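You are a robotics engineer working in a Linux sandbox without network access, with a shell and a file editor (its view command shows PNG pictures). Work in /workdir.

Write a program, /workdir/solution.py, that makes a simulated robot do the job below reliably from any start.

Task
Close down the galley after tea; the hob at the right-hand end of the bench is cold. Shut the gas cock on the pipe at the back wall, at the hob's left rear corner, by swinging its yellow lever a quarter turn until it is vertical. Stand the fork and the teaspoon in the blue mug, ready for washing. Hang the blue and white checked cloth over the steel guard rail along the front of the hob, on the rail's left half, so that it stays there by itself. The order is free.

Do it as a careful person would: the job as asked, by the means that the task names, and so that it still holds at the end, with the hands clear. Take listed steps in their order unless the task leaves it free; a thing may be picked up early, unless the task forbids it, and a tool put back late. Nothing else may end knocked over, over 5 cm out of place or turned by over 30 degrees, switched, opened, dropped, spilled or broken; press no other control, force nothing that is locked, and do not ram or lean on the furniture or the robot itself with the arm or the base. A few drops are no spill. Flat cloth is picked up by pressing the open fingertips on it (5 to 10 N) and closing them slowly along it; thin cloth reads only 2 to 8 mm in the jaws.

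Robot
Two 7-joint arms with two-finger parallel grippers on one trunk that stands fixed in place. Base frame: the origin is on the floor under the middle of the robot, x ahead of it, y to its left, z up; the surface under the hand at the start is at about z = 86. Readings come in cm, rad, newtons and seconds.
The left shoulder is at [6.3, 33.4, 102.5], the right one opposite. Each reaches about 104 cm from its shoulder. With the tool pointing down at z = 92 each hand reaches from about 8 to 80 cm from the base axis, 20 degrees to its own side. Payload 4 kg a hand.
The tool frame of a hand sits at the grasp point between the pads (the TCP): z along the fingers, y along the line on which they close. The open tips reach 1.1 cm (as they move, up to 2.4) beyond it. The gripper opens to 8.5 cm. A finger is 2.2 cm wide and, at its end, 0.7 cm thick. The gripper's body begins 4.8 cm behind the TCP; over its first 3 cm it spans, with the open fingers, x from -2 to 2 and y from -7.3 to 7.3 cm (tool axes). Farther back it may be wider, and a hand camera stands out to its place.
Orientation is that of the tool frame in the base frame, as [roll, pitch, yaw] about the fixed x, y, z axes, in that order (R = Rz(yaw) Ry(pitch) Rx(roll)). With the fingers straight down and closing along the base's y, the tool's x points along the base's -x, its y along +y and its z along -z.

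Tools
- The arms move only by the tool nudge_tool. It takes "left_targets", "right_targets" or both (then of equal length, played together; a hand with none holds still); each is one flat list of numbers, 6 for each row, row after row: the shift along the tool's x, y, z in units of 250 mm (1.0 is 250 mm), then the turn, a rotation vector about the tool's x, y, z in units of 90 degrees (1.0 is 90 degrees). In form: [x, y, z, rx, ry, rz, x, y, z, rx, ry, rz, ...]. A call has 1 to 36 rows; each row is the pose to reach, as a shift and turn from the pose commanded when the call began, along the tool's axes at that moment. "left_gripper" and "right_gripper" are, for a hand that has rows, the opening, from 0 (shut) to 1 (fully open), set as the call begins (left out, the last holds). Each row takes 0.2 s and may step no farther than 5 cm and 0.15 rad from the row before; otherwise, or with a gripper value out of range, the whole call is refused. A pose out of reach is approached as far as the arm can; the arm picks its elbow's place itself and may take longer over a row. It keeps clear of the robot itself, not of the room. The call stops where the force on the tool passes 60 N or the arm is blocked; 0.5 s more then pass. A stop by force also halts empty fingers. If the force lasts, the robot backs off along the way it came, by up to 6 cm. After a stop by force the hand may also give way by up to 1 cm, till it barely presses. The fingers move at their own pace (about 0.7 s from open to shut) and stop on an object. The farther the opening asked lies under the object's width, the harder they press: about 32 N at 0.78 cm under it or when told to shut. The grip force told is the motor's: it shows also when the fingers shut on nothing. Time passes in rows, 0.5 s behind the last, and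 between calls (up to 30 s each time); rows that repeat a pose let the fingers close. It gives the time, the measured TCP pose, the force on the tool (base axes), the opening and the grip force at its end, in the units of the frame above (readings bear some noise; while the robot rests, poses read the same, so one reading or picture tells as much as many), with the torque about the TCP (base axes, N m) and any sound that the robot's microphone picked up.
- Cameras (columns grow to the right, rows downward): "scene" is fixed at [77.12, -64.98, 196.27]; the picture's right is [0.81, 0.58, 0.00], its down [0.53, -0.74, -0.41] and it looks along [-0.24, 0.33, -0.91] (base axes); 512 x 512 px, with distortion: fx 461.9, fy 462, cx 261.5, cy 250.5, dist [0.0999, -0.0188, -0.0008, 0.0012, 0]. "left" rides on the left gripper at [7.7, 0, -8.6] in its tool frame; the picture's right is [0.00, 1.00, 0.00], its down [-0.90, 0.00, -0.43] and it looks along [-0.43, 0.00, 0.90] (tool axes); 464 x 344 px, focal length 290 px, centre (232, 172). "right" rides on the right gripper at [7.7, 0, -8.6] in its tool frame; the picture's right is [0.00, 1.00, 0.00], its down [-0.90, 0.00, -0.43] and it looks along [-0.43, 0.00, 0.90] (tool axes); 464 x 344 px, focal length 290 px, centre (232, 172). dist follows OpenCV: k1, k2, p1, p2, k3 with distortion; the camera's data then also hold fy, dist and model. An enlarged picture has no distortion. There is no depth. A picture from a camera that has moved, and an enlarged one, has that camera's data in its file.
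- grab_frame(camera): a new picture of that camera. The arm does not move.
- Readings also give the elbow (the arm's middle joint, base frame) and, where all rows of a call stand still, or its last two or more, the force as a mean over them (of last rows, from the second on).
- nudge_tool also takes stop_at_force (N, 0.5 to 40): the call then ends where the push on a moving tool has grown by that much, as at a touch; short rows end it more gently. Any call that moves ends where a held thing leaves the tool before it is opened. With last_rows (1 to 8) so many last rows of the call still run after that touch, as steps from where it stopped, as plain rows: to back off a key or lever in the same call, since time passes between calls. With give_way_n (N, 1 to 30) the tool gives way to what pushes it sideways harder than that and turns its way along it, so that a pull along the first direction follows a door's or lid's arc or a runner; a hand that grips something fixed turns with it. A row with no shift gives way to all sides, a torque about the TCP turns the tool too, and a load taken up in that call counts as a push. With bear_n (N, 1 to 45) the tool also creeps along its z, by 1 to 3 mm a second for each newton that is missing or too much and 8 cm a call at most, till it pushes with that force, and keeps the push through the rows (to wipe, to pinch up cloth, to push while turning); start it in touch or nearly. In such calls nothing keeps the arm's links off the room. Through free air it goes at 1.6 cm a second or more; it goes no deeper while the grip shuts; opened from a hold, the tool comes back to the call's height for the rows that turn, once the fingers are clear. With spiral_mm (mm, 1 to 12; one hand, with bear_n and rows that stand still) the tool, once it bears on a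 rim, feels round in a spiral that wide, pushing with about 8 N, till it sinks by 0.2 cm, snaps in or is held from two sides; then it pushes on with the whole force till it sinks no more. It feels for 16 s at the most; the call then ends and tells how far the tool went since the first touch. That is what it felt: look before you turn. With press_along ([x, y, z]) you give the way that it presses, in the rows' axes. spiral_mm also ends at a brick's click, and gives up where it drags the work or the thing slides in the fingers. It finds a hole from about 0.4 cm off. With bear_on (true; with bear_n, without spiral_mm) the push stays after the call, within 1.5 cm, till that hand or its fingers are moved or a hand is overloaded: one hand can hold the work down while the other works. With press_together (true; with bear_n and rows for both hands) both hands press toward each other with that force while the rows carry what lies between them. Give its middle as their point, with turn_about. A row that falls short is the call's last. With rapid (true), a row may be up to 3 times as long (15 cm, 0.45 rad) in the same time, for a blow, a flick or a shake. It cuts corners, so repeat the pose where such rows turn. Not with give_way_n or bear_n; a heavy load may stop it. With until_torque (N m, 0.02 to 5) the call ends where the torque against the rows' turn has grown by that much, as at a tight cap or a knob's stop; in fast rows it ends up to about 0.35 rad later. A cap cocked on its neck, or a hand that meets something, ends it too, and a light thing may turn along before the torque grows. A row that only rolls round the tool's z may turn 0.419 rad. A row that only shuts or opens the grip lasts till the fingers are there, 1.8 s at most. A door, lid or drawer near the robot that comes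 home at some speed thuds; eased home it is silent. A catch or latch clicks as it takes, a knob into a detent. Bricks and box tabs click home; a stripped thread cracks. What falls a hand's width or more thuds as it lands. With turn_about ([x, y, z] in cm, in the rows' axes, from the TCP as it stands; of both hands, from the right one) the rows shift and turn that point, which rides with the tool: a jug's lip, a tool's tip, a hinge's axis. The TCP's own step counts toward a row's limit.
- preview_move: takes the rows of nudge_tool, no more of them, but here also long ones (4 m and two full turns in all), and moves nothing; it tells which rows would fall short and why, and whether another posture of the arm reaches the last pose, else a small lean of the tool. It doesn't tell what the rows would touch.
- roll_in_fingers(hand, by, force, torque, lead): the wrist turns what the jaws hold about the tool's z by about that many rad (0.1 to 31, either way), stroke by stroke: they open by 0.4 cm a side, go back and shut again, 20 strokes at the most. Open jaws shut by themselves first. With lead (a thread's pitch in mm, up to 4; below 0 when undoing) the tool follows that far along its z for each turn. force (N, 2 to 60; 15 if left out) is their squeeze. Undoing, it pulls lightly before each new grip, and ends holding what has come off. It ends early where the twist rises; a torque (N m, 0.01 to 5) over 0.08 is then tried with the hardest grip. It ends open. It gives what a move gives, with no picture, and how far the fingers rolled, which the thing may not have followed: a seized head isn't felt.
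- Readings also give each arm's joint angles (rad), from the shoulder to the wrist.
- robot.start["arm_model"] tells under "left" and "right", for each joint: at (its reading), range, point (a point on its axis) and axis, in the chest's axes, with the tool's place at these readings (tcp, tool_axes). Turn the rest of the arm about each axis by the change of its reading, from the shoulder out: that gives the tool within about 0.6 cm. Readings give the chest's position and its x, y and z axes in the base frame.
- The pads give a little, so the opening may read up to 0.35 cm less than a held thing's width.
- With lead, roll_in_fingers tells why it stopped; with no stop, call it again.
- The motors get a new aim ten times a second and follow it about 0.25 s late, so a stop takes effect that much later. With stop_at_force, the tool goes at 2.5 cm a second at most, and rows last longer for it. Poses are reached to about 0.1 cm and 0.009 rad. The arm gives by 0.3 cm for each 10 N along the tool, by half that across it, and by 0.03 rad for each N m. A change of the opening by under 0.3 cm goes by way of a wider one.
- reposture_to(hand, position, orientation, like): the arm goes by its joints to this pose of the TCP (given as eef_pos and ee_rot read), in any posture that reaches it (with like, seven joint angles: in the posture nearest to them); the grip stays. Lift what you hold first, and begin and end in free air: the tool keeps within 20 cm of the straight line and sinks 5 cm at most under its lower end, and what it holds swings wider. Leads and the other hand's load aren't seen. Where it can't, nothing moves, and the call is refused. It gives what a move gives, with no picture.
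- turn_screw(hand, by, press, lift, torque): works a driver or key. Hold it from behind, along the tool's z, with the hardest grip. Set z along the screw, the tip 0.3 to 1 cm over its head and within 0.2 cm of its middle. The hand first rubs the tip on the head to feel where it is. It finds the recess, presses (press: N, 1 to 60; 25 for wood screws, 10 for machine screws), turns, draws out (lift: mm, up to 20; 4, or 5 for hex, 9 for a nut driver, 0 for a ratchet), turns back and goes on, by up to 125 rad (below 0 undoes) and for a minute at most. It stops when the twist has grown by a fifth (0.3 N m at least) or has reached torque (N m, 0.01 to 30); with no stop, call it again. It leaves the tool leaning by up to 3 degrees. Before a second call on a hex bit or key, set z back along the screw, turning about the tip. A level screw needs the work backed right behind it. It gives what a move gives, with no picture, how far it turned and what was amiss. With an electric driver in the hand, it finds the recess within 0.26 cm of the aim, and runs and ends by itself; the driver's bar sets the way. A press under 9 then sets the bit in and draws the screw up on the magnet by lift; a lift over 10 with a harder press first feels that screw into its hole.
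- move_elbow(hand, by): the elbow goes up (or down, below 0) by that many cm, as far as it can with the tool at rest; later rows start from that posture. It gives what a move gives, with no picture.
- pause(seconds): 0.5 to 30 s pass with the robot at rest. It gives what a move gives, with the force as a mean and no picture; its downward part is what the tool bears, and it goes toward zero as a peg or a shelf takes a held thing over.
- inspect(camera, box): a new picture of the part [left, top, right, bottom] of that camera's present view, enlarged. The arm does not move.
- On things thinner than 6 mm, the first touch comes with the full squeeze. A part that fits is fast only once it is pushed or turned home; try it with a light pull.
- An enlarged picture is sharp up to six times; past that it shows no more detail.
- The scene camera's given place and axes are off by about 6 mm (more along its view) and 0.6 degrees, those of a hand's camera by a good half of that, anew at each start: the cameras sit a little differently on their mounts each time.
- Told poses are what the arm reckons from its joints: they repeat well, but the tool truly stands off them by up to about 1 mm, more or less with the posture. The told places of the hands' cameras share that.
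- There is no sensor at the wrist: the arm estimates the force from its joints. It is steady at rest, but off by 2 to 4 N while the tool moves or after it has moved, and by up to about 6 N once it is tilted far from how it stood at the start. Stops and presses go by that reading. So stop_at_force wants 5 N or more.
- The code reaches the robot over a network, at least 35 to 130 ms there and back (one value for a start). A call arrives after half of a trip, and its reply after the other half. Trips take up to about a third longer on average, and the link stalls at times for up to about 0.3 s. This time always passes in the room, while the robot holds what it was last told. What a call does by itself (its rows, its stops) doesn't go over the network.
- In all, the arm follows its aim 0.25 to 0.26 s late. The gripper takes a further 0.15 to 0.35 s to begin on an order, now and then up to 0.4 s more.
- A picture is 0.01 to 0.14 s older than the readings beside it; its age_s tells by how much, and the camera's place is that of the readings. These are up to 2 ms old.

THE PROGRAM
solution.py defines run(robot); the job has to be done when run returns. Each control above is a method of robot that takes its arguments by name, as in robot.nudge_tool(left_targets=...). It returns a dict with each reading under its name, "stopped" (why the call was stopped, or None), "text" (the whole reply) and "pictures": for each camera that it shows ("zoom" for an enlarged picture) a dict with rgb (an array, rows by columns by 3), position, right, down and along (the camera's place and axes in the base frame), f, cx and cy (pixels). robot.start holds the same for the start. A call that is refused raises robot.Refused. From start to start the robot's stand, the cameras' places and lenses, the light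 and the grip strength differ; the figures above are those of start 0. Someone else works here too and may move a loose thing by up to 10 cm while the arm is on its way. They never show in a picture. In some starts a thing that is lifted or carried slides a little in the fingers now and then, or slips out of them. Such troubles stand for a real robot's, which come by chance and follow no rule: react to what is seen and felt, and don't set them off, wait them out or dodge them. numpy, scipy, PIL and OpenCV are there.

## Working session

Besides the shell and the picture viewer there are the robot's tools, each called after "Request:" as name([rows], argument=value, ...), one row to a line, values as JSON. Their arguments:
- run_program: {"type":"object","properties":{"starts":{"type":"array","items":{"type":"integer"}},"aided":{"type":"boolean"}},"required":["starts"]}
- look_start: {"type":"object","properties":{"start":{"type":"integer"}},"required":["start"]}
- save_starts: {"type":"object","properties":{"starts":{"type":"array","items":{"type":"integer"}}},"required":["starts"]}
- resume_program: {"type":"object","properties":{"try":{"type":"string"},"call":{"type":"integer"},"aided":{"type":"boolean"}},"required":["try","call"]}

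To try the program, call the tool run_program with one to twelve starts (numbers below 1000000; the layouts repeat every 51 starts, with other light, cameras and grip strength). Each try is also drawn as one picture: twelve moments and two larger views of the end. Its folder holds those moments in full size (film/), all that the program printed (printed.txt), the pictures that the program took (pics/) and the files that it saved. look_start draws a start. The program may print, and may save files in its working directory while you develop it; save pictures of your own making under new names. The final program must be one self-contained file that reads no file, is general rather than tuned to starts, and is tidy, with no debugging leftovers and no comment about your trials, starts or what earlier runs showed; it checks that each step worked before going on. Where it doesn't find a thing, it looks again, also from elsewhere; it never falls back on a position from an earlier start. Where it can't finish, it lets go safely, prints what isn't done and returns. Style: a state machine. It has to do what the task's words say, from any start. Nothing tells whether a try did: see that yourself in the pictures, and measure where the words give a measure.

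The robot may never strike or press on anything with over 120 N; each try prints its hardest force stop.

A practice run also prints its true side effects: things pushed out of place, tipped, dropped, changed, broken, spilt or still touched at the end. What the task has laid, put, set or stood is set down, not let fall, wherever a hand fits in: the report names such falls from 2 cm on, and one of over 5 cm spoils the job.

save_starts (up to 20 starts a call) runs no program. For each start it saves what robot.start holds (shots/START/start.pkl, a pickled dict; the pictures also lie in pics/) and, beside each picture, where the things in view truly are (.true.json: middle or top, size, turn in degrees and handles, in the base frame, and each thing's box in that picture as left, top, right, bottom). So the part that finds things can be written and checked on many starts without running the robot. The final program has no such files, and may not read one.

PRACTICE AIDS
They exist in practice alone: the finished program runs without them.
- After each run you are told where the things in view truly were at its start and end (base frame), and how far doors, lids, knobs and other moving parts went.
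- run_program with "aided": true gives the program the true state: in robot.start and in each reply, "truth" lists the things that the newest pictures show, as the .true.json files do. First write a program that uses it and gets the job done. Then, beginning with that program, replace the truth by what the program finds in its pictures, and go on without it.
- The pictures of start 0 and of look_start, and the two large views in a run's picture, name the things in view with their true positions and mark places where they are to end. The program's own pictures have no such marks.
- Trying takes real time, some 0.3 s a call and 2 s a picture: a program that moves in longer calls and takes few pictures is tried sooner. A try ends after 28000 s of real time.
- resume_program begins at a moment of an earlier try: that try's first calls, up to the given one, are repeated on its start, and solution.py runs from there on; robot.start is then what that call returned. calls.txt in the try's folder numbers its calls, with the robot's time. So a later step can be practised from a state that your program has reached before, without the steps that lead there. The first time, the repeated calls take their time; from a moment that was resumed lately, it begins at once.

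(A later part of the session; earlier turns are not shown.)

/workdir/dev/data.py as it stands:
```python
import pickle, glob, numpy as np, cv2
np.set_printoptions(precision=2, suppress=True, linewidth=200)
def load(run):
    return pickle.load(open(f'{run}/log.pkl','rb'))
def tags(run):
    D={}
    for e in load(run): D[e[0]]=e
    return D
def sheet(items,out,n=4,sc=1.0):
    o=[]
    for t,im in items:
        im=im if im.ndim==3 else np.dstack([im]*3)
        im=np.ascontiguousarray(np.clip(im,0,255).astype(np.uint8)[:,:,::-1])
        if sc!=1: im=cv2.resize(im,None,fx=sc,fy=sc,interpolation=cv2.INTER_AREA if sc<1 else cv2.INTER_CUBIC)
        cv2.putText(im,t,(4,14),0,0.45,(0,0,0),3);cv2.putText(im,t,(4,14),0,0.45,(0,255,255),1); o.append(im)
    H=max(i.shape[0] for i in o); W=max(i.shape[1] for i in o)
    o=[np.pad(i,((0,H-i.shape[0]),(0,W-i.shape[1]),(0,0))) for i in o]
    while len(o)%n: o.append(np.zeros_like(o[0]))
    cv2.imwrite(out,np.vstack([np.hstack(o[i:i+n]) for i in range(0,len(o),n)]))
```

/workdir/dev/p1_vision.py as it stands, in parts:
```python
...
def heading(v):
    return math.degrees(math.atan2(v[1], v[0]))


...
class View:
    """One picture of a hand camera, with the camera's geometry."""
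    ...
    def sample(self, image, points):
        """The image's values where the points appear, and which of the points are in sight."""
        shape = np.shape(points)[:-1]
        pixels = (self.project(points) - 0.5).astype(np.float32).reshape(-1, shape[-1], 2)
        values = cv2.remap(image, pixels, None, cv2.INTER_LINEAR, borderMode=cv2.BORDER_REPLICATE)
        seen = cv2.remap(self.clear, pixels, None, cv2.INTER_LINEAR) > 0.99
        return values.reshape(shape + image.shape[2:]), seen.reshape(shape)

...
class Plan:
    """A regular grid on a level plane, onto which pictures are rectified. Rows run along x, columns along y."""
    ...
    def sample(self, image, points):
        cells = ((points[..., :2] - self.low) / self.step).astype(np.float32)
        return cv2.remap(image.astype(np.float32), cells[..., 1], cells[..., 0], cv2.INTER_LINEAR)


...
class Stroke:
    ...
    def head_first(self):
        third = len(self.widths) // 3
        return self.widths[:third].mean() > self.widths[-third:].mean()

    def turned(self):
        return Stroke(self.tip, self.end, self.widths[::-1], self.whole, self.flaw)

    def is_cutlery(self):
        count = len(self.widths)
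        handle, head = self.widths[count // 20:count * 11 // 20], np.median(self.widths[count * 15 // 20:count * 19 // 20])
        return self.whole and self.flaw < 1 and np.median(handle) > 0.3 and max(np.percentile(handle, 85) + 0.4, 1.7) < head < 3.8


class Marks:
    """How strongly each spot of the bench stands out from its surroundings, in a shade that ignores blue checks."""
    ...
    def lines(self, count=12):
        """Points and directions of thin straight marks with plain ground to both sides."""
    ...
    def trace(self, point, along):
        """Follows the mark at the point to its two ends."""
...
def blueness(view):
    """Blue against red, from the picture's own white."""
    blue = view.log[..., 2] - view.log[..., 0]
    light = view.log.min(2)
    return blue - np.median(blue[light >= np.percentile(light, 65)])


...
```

```bash
cd /workdir; cut -c1-200 runs/011_start0/log.txt | sed -n 1,330p
```

```text
STATE survey t None call None 
   repos l [45.03, 27.98, 117.99] o 8.51 F [-0.7, -1.3, -0.6] el 143.69  
   repos r [36.02, -27.99, 116.0] o 8.51 F [-0.6, -0.7, -0.8] el 143.88  
  pic 0 right
   nudge r [39.99, -42.01, 111.97] o 8.51 F [-0.2, 0.5, 1.4] el 144.5  
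  pic 1 right
   nudge r [40.05, -63.95, 112.09] o 8.51 F [0.2, -0.8, -0.9] el 142.41  
  pic 2 right
   nudge r [47.97, -66.03, 115.0] o 8.51 F [-0.3, -0.9, 1.6] el 135.29  
  pic 3 right
   nudge r [47.95, -43.96, 114.97] o 8.51 F [0.2, 0.2, 0.9] el 141.61  
  pic 4 right
     find_rail Rail(left=array([ 38.17, -36.46,  93.96]), right=array([ 37.87, -83.96,  93.96])) 0.4s
STATE choose t 35.3 call 11 
STATE find_cock t 35.3 call 11 
   repos r [66.18, -29.66, 113.97] o 8.51 F [-1.7, -4.5, -5.4] el 141.28  
  pic 5 right
   nudge r [66.21, -39.69, 113.98] o 8.51 F [-2.9, -4.9, -3.8] el 141.19  
  pic 6 right
     find_lever (array([ 95.38, -40.85, 104.56]), array([ 94.81, -48.82, 104.89]), np.float64(1.42)) 0.1s
   nudge r [66.12, -39.65, 113.96] o 0.0 F [-1.8, -5.8, -4.1] el 141.28  
   nudge r [79.42, -35.67, 105.63] o 0.0 F [-2.2, -6.2, -5.1] el 133.38  
  pic 7 right
   nudge r [80.9, -44.77, 102.53] o 0.0 F [-2.5, -4.2, -4.1] el 130.7  
  pic 8 right
     find_lever (array([ 95.28, -40.72, 104.81]), array([ 95.11, -48.86, 104.85]), np.float64(1.47)) 0.1s
STATE swing_lever t 51.6 call 20 
   nudge r [88.41, -47.33, 102.0] o 0.0 F [-3.4, -4.4, -4.7] el 127.19  
   nudge r [94.4, -47.41, 102.09] o 0.0 F [-3.7, -4.3, -4.2] el 123.99 {'stop_at_force': 9} 
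   nudge r [94.41, -44.16, 110.22] o 0.0 F [-3.5, -9.1, -6.0] el 128.8 {'stop_at_force': 9} 
   nudge r [94.37, -44.17, 110.32] o 0.0 F [-2.8, -6.3, -6.9] el 128.81 {'stop_at_force': 9} stopped in row 6 (right hand): the force on the tool changed by as much as was asked; the commanded pose no
   nudge r [94.44, -45.24, 110.32] o 0.0 F [-1.6, -4.7, -4.5] el 128.71  
   nudge r [86.37, -45.34, 110.28] o 0.0 F [-2.6, -3.3, -3.6] el 133.11  
   nudge r [79.22, -36.71, 105.97] o 0.0 F [-3.3, -2.6, -4.5] el 133.9  
  pic 9 right
   nudge r [80.78, -45.69, 102.99] o 0.0 F [-2.7, -2.6, -3.2] el 131.0  
  pic 10 right
     find_lever (array([ 95.34, -41.82, 103.47]), array([ 94.92, -41.66, 111.84]), np.float64(1.63)) 0.1s
STATE leave_cock t 67.0 call 30 
   nudge r [64.05, -28.87, 114.08] o 0.0 F [-2.0, -7.3, -6.1] el 141.99  
STATE choose t 69.4 call 31 
STATE find_piece t 69.4 call 31 standing the fork in the mug
   repos r [55.27, -20.09, 103.96] o 0.0 F [0.1, -3.0, -1.3] el 142.62  
   repos l [53.27, 3.52, 116.22] o 8.51 F [-2.7, 1.8, -0.7] el 144.5  
  pic 11 left
   nudge l [70.21, 8.68, 117.65] o 8.51 F [-2.2, 2.9, -0.1] el 137.02  
  pic 12 left
     find_mug Mug(rim=array([ 84.62, -24.59,  93.26]), radius=np.float64(4.477511885826829)) 0.3s
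   nudge l [70.49, -5.46, 114.33] o 8.51 F [-1.7, 0.7, -0.3] el 138.39  
  pic 13 left
     find_mug Mug(rim=array([ 84.35, -24.26,  93.49]), radius=np.float64(4.423067376668359)) 0.5s
   nudge l [61.65, 17.29, 116.75] o 8.51 F [-2.7, 3.9, 0.6] el 140.9  
   nudge r [55.3, -20.05, 104.0] o 8.48 F [0.2, -1.7, -1.5] el 142.5  
   repos r [56.26, -16.59, 115.99] o 8.48 F [0.2, -0.5, -1.1] el 142.08  
  pic 14 right
     find_cutlery [(array([ 63.08, -10.12]), array([ 63.07, -29.52]), 19.4, np.float64(0.56))] 0.2s
STATE hover_over_piece t 97.9 call 42 
   repos r [63.06, -15.13, 108.0] o 8.48 F [-0.6, 0.4, 0.0] el 133.18  
  pic 15 right
     find_cutlery [(array([ 62.67, -10.46]), array([ 62.9 , -29.96]), 19.5, np.float64(0.56))] 0.1s
STATE grasp_piece t 103.7 call 44 
   nudge r [62.7, -15.49, 98.42] o 3.39 F [-0.6, -0.2, 0.1] el 133.6  
   nudge r [62.75, -15.48, 92.41] o 3.39 F [-0.4, -0.5, 0.8] el 132.59 {'stop_at_force': 10} 
  pic 16 right
    retrace True [ 62.81 -10.31] -89.4
   nudge r [62.83, -15.29, 91.39] o 3.39 F [-1.3, 0.6, -0.1] el 132.19  
   nudge r [62.84, -15.38, 88.29] o 3.39 F [0.7, 1.1, 1.7] el 131.39 {'stop_at_force': 7} stopped in row 11 (right hand): the force on the tool changed by as much as was asked; the commanded pose now 
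   nudge r [62.85, -15.33, 88.53] o 3.39 F [0.5, -3.2, -0.7] el 131.51  
  pic 17 right
    retrace True [ 62.36 -10.23] -84.4
   nudge r [62.85, -15.33, 88.54] o 1.02 F [-0.7, -3.0, -0.9] el 131.42  
STATE carry_piece t 115.0 call 52 
   nudge r [62.81, -15.34, 92.52] o 1.02 F [0.2, -2.4, -2.0] el 132.61  
   nudge r [62.76, -15.32, 99.02] o 1.02 F [-0.2, 0.4, -0.8] el 133.63  
   nudge r [55.25, -20.1, 103.94] o 1.02 F [-0.1, -1.6, -2.2] el 142.59  
STATE aim_piece t 120.2 call 55 
   nudge r [55.28, -20.09, 103.97] o 1.02 F [-0.8, -2.9, -1.6] el 142.57  
   nudge l [70.2, -5.16, 114.32] o 8.51 F [-3.2, 2.3, -1.8] el 138.49  
  pic 18 left
     find_mug Mug(rim=array([ 84.3 , -24.19,  93.49]), radius=np.float64(4.423067376668359)) 0.0s
   nudge r [89.24, -20.6, 110.63] o 1.02 F [-2.4, -6.0, -3.9] el 131.2  
  pic 19 left
     find_mug Mug(rim=array([ 84.3 , -24.17,  93.49]), radius=np.float64(4.423067376668359)) 0.0s
     held_handle (-5.0, 5.200000000000004) 0.0s
   nudge r [88.97, -20.78, 108.26] o 1.02 F [-1.4, -4.0, -4.1] el 131.01  
STATE stand_piece t 127.1 call 61 
  pic 20 left
     find_mug Mug(rim=array([ 84.28, -24.16,  93.49]), radius=np.float64(4.423067376668359)) 0.0s
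   nudge r [88.18, -21.38, 102.22] o 1.02 F [-1.9, -4.5, -2.8] el 129.8 {'stop_at_force': 9} 
   nudge r [87.36, -21.98, 99.14] o 1.02 F [-2.9, -5.0, -4.3] el 129.02 {'stop_at_force': 7} 
   nudge r [87.37, -22.0, 99.27] o 2.53 F [-2.3, -5.1, -3.8] el 129.1  
   nudge r [83.18, -24.81, 102.38] o 2.53 F [0.3, -5.2, -6.7] el 132.59  
   nudge r [83.11, -24.84, 108.4] o 2.53 F [-1.7, -3.3, -3.6] el 134.81  
STATE check_piece t 137.4 call 67 
   nudge r [55.31, -19.97, 104.01] o 2.53 F [0.4, -2.3, -0.2] el 142.59  
  pic 21 left
     new_handle 0.2686866819858551 0.0s
   nudge l [61.65, 17.26, 116.69] o 8.51 F [-0.2, 1.7, -1.2] el 140.9  
   nudge r [55.32, -19.97, 104.02] o 8.51 F [0.3, -2.0, -1.1] el 142.59  
  REFUSED reposture_to it found no way there; nothing moved
   nudge r [72.01, -18.68, 115.76] o 8.51 F [-1.2, -1.1, -1.1] el 127.91  
  pic 22 right
     find_cutlery [] 0.2s
STATE choose t 147.3 call 74 
STATE find_piece t 147.3 call 74 standing the teaspoon in the mug
   nudge l [61.68, 17.24, 116.72] o 8.51 F [-1.5, 1.3, -1.8] el 140.79  
   nudge r [71.99, -18.67, 115.77] o 8.51 F [-0.6, -1.1, -0.8] el 127.91  
   nudge r [55.92, -16.82, 115.69] o 8.51 F [1.6, 0.6, -1.4] el 142.4  
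  pic 23 right
     find_cutlery [] 0.2s
   nudge r [36.17, -41.08, 115.46] o 8.51 F [1.1, -0.4, -2.0] el 143.4  
  pic 24 right
     find_cutlery [(array([ 31.17, -37.96]), array([ 31.26, -51.96]), 14.0, np.float64(0.26))] 0.2s
STATE hover_over_piece t 154.5 call 80 
   repos r [31.13, -40.54, 108.08] o 8.51 F [0.9, -1.1, -1.3] el 144.29  
  pic 25 right
     find_cutlery [(array([ 30.63, -38.18]), array([ 30.72, -52.18]), 14.0, np.float64(0.35))] 0.1s
STATE grasp_piece t 160.4 call 82 
   nudge r [30.72, -40.72, 98.42] o 3.39 F [0.8, 0.1, 0.6] el 144.5  
   nudge r [30.68, -40.71, 92.38] o 3.39 F [-1.1, 0.2, 1.0] el 144.49 {'stop_at_force': 10} 
  pic 26 right
    retrace True [ 30.62 -37.88] -89.7
   nudge r [30.62, -40.44, 91.45] o 3.39 F [1.1, -0.7, 0.6] el 144.4  
   nudge r [30.68, -40.43, 88.29] o 3.39 F [-1.1, -0.4, 1.3] el 144.11 {'stop_at_force': 7} stopped in row 11 (right hand): the force on the tool changed by as much as was asked; the commanded pose no
   nudge r [30.68, -40.43, 88.52] o 3.39 F [-1.3, -0.5, 0.5] el 144.09  
  pic 27 right
    retrace True [ 30.45 -37.78] -86.7
   nudge r [30.68, -40.42, 88.52] o 0.83 F [-0.1, -0.7, 0.8] el 144.09  
STATE carry_piece t 171.0 call 90 
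   nudge r [30.67, -40.39, 92.53] o 0.83 F [0.6, 1.0, -2.1] el 144.48  
   nudge r [30.71, -22.23, 93.53] o 0.0 F [-0.4, -1.8, 0.2] el 144.5  stopped in row 7 (right hand): the held thing left the tool; the commanded pose is now the measured one
STATE recover t 174.7 call 92 
   nudge r [30.75, -22.25, 98.48] o 0.0 F [0.4, -0.6, 0.7] el 144.61  
   nudge r [30.75, -22.19, 110.04] o 0.0 F [0.2, 0.1, -1.0] el 144.31  
STATE choose t 177.5 call 94 
STATE find_piece t 177.5 call 94 standing the teaspoon in the mug
   nudge l [61.7, 17.27, 116.72] o 8.51 F [-2.4, 2.8, -1.1] el 140.79  
   nudge r [30.76, -22.17, 110.01] o 8.51 F [-0.1, 0.9, -1.7] el 144.31  
   repos r [39.22, -41.95, 115.95] o 8.51 F [0.2, 0.2, -1.7] el 144.29  
  pic 28 right
     find_cutlery [(array([ 31.18, -29.3 ]), array([ 30.92, -43.7 ]), 14.4, np.float64(0.62))] 0.2s
STATE hover_over_piece t 184.0 call 98 
   repos r [31.17, -32.23, 108.04] o 8.51 F [0.1, -0.7, 1.7] el 144.2  
  pic 29 right
     find_cutlery [(array([ 30.59, -29.86]), array([ 30.26, -43.66]), 13.8, np.float64(0.41))] 0.1s
STATE grasp_piece t 188.6 call 100 
   nudge r [30.57, -32.22, 98.39] o 3.39 F [0.2, -0.8, 0.4] el 144.48  
   nudge r [30.58, -32.21, 92.37] o 3.39 F [-0.6, 0.6, 3.0] el 144.5 {'stop_at_force': 10} 
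  pic 30 right
    retrace True [ 30.65 -29.46] -91.1
   nudge r [30.63, -31.77, 91.44] o 3.39 F [-0.3, 0.1, 0.8] el 144.5  
   nudge r [30.67, -31.79, 88.32] o 3.39 F [-1.0, 1.0, 2.9] el 144.21 {'stop_at_force': 7} stopped in row 10 (right hand): the force on the tool changed by as much as was asked; the commanded pose now
   nudge r [30.66, -31.81, 88.5] o 3.39 F [-0.5, 0.2, -1.0] el 144.18  
  pic 31 right
    retrace True [ 30.76 -29.27] -92.6
   nudge r [30.75, -31.79, 88.92] o 0.35 F [-1.1, 0.4, 9.7] el 144.3  
STATE carry_piece t 199.8 call 108 
   nudge r [30.68, -31.77, 89.85] o 0.0 F [-0.3, -2.4, -0.3] el 144.4  stopped in row 3 (right hand): the held thing left the tool; the commanded pose is now the measured one
STATE recover t 200.8 call 109 
   nudge r [30.66, -31.81, 94.85] o 0.0 F [0.4, -0.4, -1.3] el 144.59  
   nudge r [30.69, -31.82, 109.98] o 0.0 F [-0.7, -1.4, -0.4] el 144.01  
STATE choose t 204.1 call 111 
STATE find_piece t 204.1 call 111 standing the teaspoon in the mug
   nudge l [61.7, 17.27, 116.72] o 8.51 F [-1.5, 2.5, -1.5] el 140.79  
   nudge r [30.72, -31.83, 109.96] o 8.51 F [-1.0, -0.9, -0.1] el 144.09  
   repos r [42.18, -43.5, 115.98] o 8.51 F [-1.4, 0.2, -1.3] el 144.49  
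  pic 32 right
     find_cutlery [] 0.2s
   nudge r [42.31, -19.58, 116.03] o 8.51 F [0.3, -0.2, -1.8] el 144.59  
  pic 33 right
     find_cutlery [] 0.1s
   nudge r [42.05, -63.41, 116.01] o 8.51 F [-0.9, -0.6, -1.4] el 143.29  
  pic 34 right
     find_cutlery [] 0.1s
   nudge r [62.29, -19.72, 116.08] o 8.51 F [-1.2, -0.4, -1.4] el 139.92  
  pic 35 right
     find_cutlery [] 0.2s
   nudge r [58.36, -7.69, 116.13] o 8.51 F [1.0, -1.5, -2.1] el 139.3  
  pic 36 right
     find_cutlery [(array([61.22, -3.63]), array([69.3 , -1.73]), 8.3, np.float64(0.79))] 0.2s
   nudge r [71.18, -16.75, 115.99] o 8.51 F [0.1, -0.5, -2.0] el 127.6  
STATE recover t 226.5 call 124 
   nudge r [70.69, -16.82, 117.0] o 8.51 F [-0.5, -1.7, -1.1] el 128.09  
   nudge r [70.67, -16.8, 117.0] o 8.51 F [-0.9, -1.0, -2.5] el 128.1  
STATE choose t 231.2 call 126 
STATE find_piece t 231.2 call 126 standing the teaspoon in the mug
   nudge l [61.7, 17.28, 116.72] o 8.51 F [-1.8, 2.5, -0.8] el 140.79  
   nudge r [70.67, -16.8, 117.01] o 8.51 F [0.5, -1.0, -2.9] el 128.1  
   nudge r [36.07, -40.55, 116.1] o 8.51 F [-0.5, -0.1, -0.6] el 143.7  
  pic 37 right
     find_cutlery [] 0.2s
   nudge r [36.31, -16.59, 115.92] o 8.51 F [0.8, -1.3, -1.1] el 144.4  
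  pic 38 right
     find_cutlery [] 0.2s
   nudge r [36.05, -60.62, 116.12] o 8.51 F [-1.5, -0.7, -1.9] el 144.41  
  pic 39 right
     find_cutlery [] 0.2s
   nudge r [56.31, -16.61, 115.94] o 8.51 F [-0.6, -1.1, 0.3] el 142.0  
  pic 40 right
     find_cutlery [] 0.2s
   nudge r [52.36, -4.6, 115.89] o 8.51 F [-1.5, -2.4, -1.9] el 141.0  
  pic 41 right
     find_cutlery [] 0.2s
   nudge r [71.69, -18.4, 115.89] o 8.51 F [-1.2, -1.4, -0.3] el 127.5  
  pic 42 right
     find_cutlery [] 0.2s
STATE not_found t 251.5 call 140 
STATE choose t 251.5 call 140 
STATE find_piece t 251.5 call 140 standing the teaspoon in the mug
   nudge l [61.7, 17.28, 116.72] o 8.51 F [-2.5, 1.7, 0.3] el 140.79  
   nudge r [71.7, -18.42, 115.89] o 8.51 F [-0.3, -1.5, -0.3] el 127.51  
   nudge r [38.7, -41.7, 115.85] o 8.51 F [-1.7, -0.2, -2.4] el 144.18  
  pic 43 right
     find_cutlery [] 0.2s
   nudge r [38.68, -17.77, 115.7] o 8.51 F [-0.6, -1.9, -1.0] el 144.5  
  pic 44 right
     find_cutlery [] 0.1s
   nudge r [38.49, -61.66, 115.88] o 8.51 F [0.2, -1.8, -1.6] el 144.11  
  pic 45 right
     find_cutlery [] 0.1s
   nudge r [58.71, -17.93, 115.96] o 8.51 F [-0.9, 0.0, -2.3] el 141.38  
  pic 46 right
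     find_cutlery [(array([69.76, 10.63]), array([71.22,  1.65]), 9.1, np.float64(0.88))] 0.2s
   nudge r [54.66, -5.87, 115.82] o 8.51 F [-0.6, -0.6, -1.3] el 140.49  
  pic 47 right
     find_cutlery [] 0.2s
   nudge r [71.75, -17.97, 115.91] o 8.51 F [0.1, -0.7, -0.9] el 127.49  
STATE recover t 273.0 call 153 
   nudge r [71.51, -17.93, 116.35] o 8.51 F [0.0, -2.1, -0.4] el 127.81  
   nudge r [71.51, -17.94, 116.34] o 8.51 F [0.3, -1.3, -0.7] el 127.81  
STATE choose t 275.4 call 155 
STATE find_cloth t 275.4 call 155 
   nudge l [61.69, 17.26, 116.72] o 8.51 F [-2.0, 2.5, -1.4] el 140.79  
   nudge r [71.51, -17.94, 116.35] o 8.51 F [-0.3, -1.3, -0.7] el 127.81  
   nudge r [36.26, -16.43, 116.02] o 8.51 F [0.7, -2.1, -0.5] el 144.4  
  pic 48 right
     find_checks (64, array([ 28.63, -26.75]), array([49.43, -6.35])) 0.0s
   nudge r [40.03, -16.68, 111.0] o 8.51 F [0.1, 0.5, -0.3] el 144.49  
  pic 49 right
     find_checks (64, array([ 28.66, -26.73]), array([49.46, -6.33])) 0.0s
STATE pinch_cloth t 281.8 call 161 
   nudge r [48.51, -16.62, 100.39] o 8.51 F [-0.5, -2.5, -0.4] el 141.39  
   nudge r [48.44, -16.53, 100.39] o 5.92 F [-1.2, -1.3, 0.3] el 141.39  
   nudge r [48.5, -16.57, 93.34] o 5.92 F [1.3, -0.9, 0.7] el 140.2 {'stop_at_force': 10} 
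  pic 50 right
     find_checks (31, array([ 35.08, -26.56]), array([49.68, -6.76])) 0.0s
   nudge r [48.51, -16.56, 88.02] o 5.95 F [-0.2, -0.1, 0.7] el 138.71 {'stop_at_force': 7} stopped in row 17 (right hand): the force on the tool changed by as much as was asked; the commanded pose no
   nudge r [48.65, -16.53, 88.34] o 4.06 F [-0.7, 0.6, 6.8] el 138.91 {'bear_n': 7} 
   nudge r [48.64, -16.48, 88.5] o 2.5 F [-0.4, 0.6, 7.8] el 138.92 {'bear_n': 7} 
   nudge r [48.61, -16.57, 88.53] o 0.9 F [0.4, -0.6, 5.2] el 138.89 {'bear_n': 7} 
   nudge r [48.61, -16.54, 88.51] o 0.26 F [-0.8, -0.3, 7.1] el 138.89 {'bear_n': 7} 
STATE carry_cloth t 305.0 call 170 
   nudge r [45.52, -16.56, 98.19] o 0.26 F [-1.6, -0.1, -1.6] el 142.1  
   nudge r [32.38, -26.42, 111.68] o 0.26 F [0.0, 1.3, -0.9] el 144.4  
   nudge r [32.27, -47.86, 111.78] o 0.26 F [0.6, -0.8, -1.0] el 144.5  
  REFUSED reposture_to it found no way there; nothing moved
   nudge l [55.28, 2.39, 113.51] o 8.51 F [-0.4, 3.9, 0.4] el 127.22  
  pic 51 left
     hanging_length 18.0 0.0s
STATE drape_cloth t 314.9 call 176 
   nudge r [43.69, -47.93, 102.17] o 0.26 F [-1.5, -0.7, 1.0] el 143.0  
   nudge r [46.04, -47.91, 96.49] o 0.26 F [1.0, 0.6, -0.3] el 141.71  
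   nudge r [41.95, -47.96, 92.63] o 0.26 F [0.6, 0.3, -1.0] el 142.1 {'stop_at_force': 10} 
   nudge r [41.94, -47.78, 92.66] o 3.49 F [-1.2, 2.6, 1.0] el 142.1  
   nudge r [43.03, -47.84, 110.73] o 3.46 F [0.7, -1.6, -1.5] el 143.6  
STATE check_cloth t 330.8 call 181 
   nudge r [43.03, -47.85, 110.71] o 8.51 F [0.8, -1.3, -1.8] el 143.6  
   nudge r [39.11, -44.86, 112.72] o 8.51 F [1.3, -0.9, -0.6] el 144.52  
  pic 52 right
   nudge r [39.02, -50.92, 112.72] o 8.51 F [0.2, -0.6, -1.8] el 144.6  
  pic 53 right
     find_checks (11, array([ 33.24, -52.34]), array([ 44.64, -43.34])) 0.0s
     find_checks (10, array([ 33.2 , -51.94]), array([ 44.6 , -43.14])) 0.0s
     cloth_over_rail 0.2337669458389814 0.1s
STATE choose t 334.9 call 186 
STATE finish t 334.9 call 186 
   nudge r [39.08, -50.86, 117.79] o 8.51 F [0.7, -2.2, -1.4] el 144.61  
```

```bash
cd /workdir/dev; cat > v.py <<'E'
import sys
from data import *
run=sys.argv[1]; run=run if '/' in run else '../runs/'+run
n=int(sys.argv[2]); sc=float(sys.argv[3]); P=load(run)
sheet([(f'{i} {P[i][0]}',P[i][2]['rgb']) for i in map(int,sys.argv[4:])],'s1.png',n=n,sc=sc)
E
python3 v.py 011_start0 4 0.9 26 27 28 29 30 31 32 33 37 38 51 52
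```

```text
(no output)
```

View /workdir/dev/s1.png

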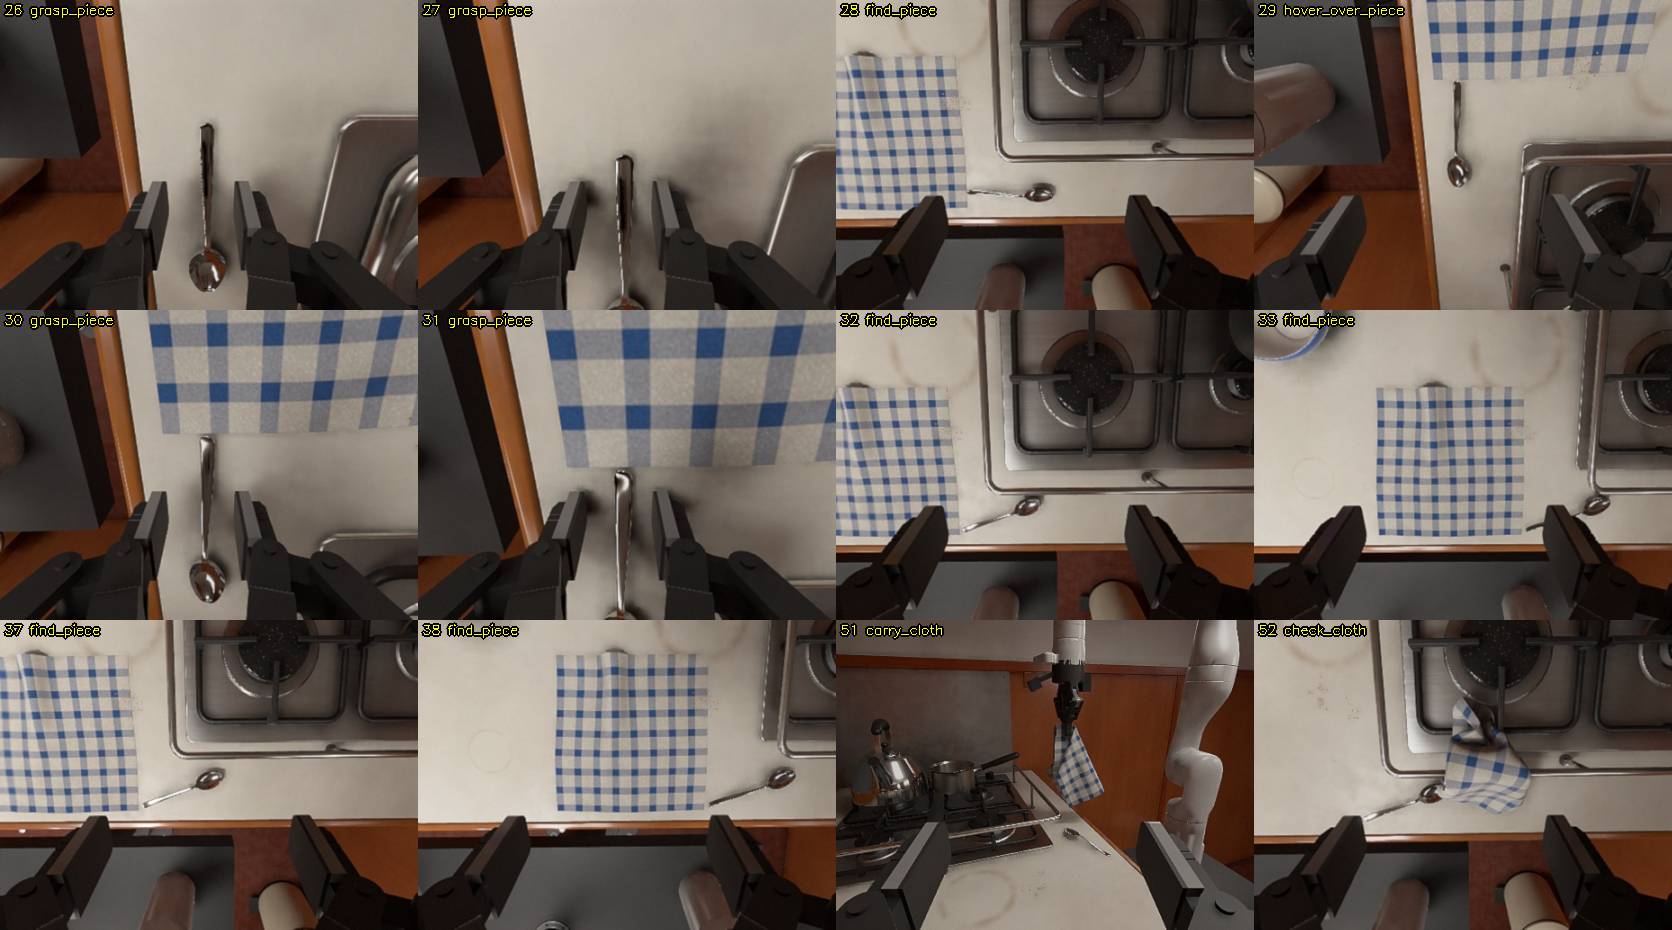

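```bash
cd /workdir/dev; cat > t_dbg.py <<'E'
import sys
from data import *
exec(open('p1_vision.py').read())
run=sys.argv[1]; P=load('../runs/'+run); items=[]
for i in map(int,sys.argv[2:]):
    v=View(P[i][2],P[i][3]); M=Marks(v)
    im=np.dstack([np.clip(M.ink*400,0,255)]*3).astype(np.uint8)
    for p,a in M.lines():
        s=M.trace(p,a)
        c=((p[:2]-M.plan.low)/M.plan.step).astype(int); cv2.circle(im,(c[1],c[0]),2,(255,0,0),-1)
        if s is None: print(i,p[:2],round(heading(a)),None); continue
        s=s.turned() if s.head_first() else s
        n=len(s.widths)
        print(i,p[:2],round(heading(a)),'end',s.end[:2],'tip',s.tip[:2],'len %.1f flaw %.2f'%(s.length,s.flaw),s.whole,s.is_cutlery(),s.widths[::n//10].round(1))
        e=[((q[:2]-M.plan.low)/M.plan.step).astype(int) for q in (s.end,s.tip)]
        cv2.line(im,(e[0][1],e[0][0]),(e[1][1],e[1][0]),(0,255,0) if s.is_cutlery() else (255,255,0),1)
    items.append((str(i),im[::-1,::-1]))
sheet(items,'s2.png',n=min(3,len(items)),sc=1.3)
E
python3 t_dbg.py 011_start0 37 38 43 | grep -E "\[3[0-4]\.| ?\[ ?3[0-4]\.|\[ ?2[89]\."
python3 - <<'E'
from data import *
P=load('../runs/011_start0')
sheet([('26',P[26][2]['rgb'][120:340,170:290]),('27',P[27][2]['rgb'][120:340,170:290]),('30',P[30][2]['rgb'][120:340,170:290]),('31',P[31][2]['rgb'][120:340,170:290])],'s1.png',n=4,sc=3)
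E
```

```text
37 [ 32.27 -38.5 ] 108 end [ 27.31 -27.24] tip [ 34.5  -43.31] len 17.6 flaw 0.91 False False [1.8 0.8 0.2 0.2 0.8 0.6 0.1 0.8 2.5 3.  1.7]
38 [ 31.01 -34.46] 108 None
43 [ 32.14 -37.81] 108 end [ 28.63 -28.93] tip [ 34.54 -43.37] len 15.6 flaw 0.94 False False [2.3 0.  0.3 0.9 1.  0.9 0.5 1.2 2.8 3.  2.7]
```

View /workdir/dev/s1.png

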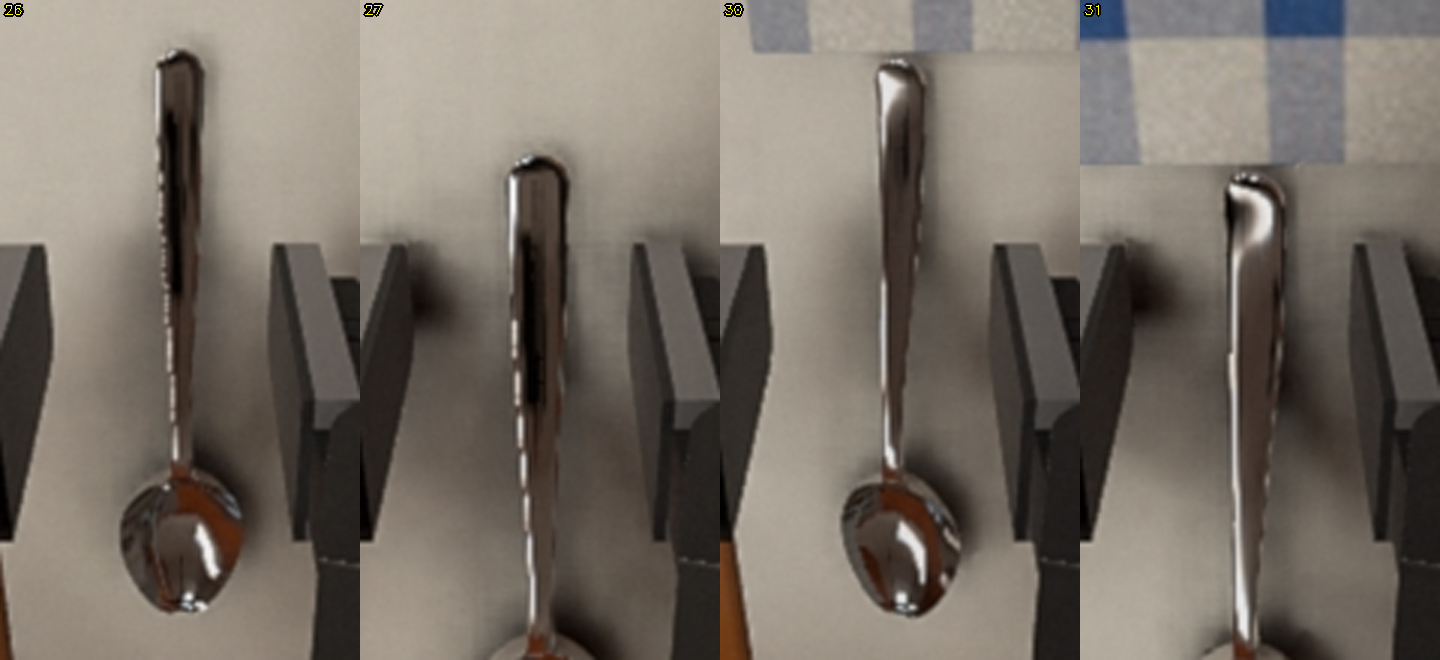

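View /workdir/dev/s2.png

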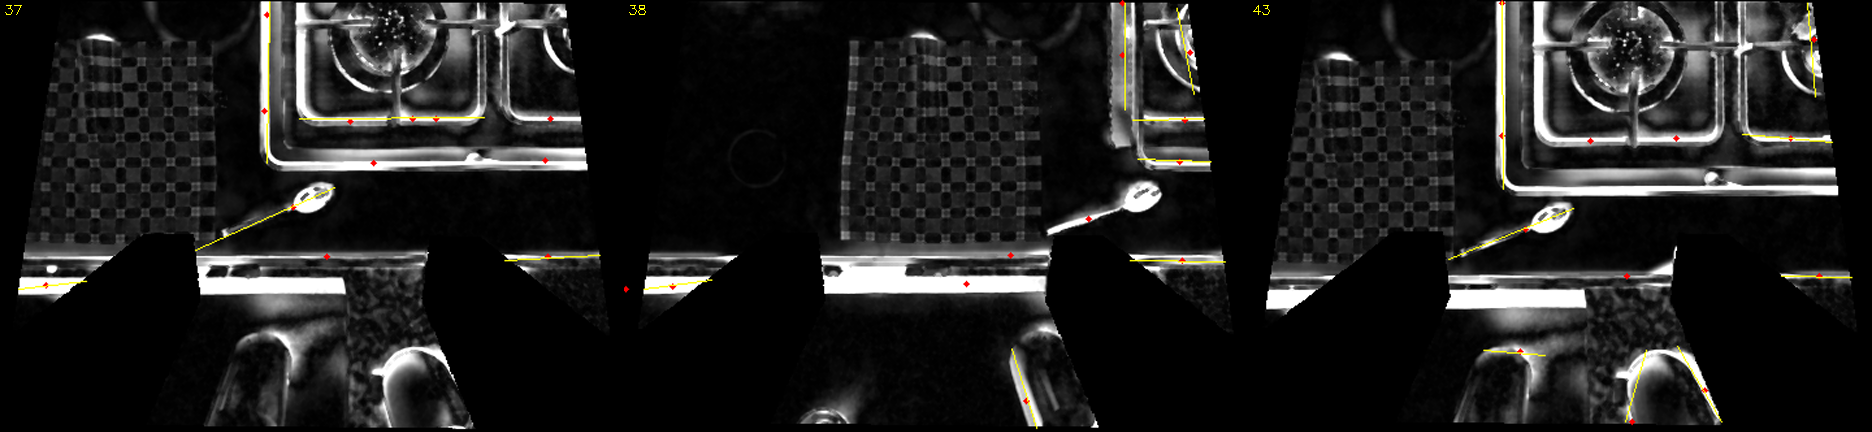

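```bash
cd /workdir/dev; cat > t_col.py <<'E'
from data import *
exec(open('p1_vision.py').read())
pics=[(r[-7:],tags(r)['C1'][1],8.5,tags(r)['C1'][2]['dish cloth']['centre']) for r in sorted(glob.glob('../runs/010_*'))]
P=load('../runs/011_start0'); pics.append(('s0',P[49][2],8.5,[40,-18,86]))
for n,pic,o,c in pics:
    v=View(pic,o); pl=Plan(np.array(c)-10,np.array(c)+10,86.2,0.15)
    lg,seen=v.sample(v.log,pl.points); b,_=v.sample(blueness(v),pl.points)
    B=lg[...,2]; w=np.median(B[b<np.percentile(b,20)])
    qs=[10,30,40,50,60,70,80,90,97]
    ed=np.percentile(b,qs)
    print(n,' '.join('%.2f:%.2f'%(e,np.median(B[np.abs(b-e)<0.03])-w) for e in ed))
E
python3 t_col.py
```

```text
_start1 -0.02:0.02 0.01:0.05 0.05:-0.04 0.08:-0.08 0.10:-0.08 0.11:-0.08 0.17:-0.07 0.51:-0.29 0.82:-0.29
start12 -0.04:0.02 -0.01:0.08 0.02:-0.00 0.06:-0.07 0.08:-0.07 0.09:-0.07 0.14:-0.07 0.48:-0.25 0.81:-0.27
start15 -0.02:0.01 0.02:0.02 0.05:-0.06 0.09:-0.12 0.11:-0.12 0.12:-0.12 0.18:-0.09 0.53:-0.33 0.85:-0.32
_start2 -0.07:0.01 -0.03:0.09 -0.00:0.02 0.03:-0.05 0.05:-0.07 0.06:-0.07 0.11:-0.06 0.41:-0.23 0.76:-0.26
_start3 -0.01:0.01 0.02:0.02 0.06:-0.06 0.10:-0.12 0.11:-0.11 0.12:-0.11 0.19:-0.07 0.62:-0.37 0.87:-0.31
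_start5 -0.07:0.12 -0.01:0.33 0.03:0.27 0.06:0.15 0.09:0.17 0.11:0.23 0.16:0.42 0.50:-0.02 0.84:-0.07
_start7 -0.02:0.02 0.02:0.12 0.06:0.04 0.09:-0.07 0.11:-0.06 0.12:-0.06 0.17:-0.04 0.50:-0.26 0.84:-0.26
_start9 0.00:0.00 0.04:-0.00 0.08:-0.06 0.11:-0.11 0.13:-0.11 0.14:-0.11 0.20:-0.12 0.49:-0.27 0.84:-0.32
s0 -0.01:0.01 0.02:0.02 0.06:-0.05 0.10:-0.12 0.12:-0.12 0.13:-0.11 0.18:-0.10 0.49:-0.29 0.85:-0.32
```

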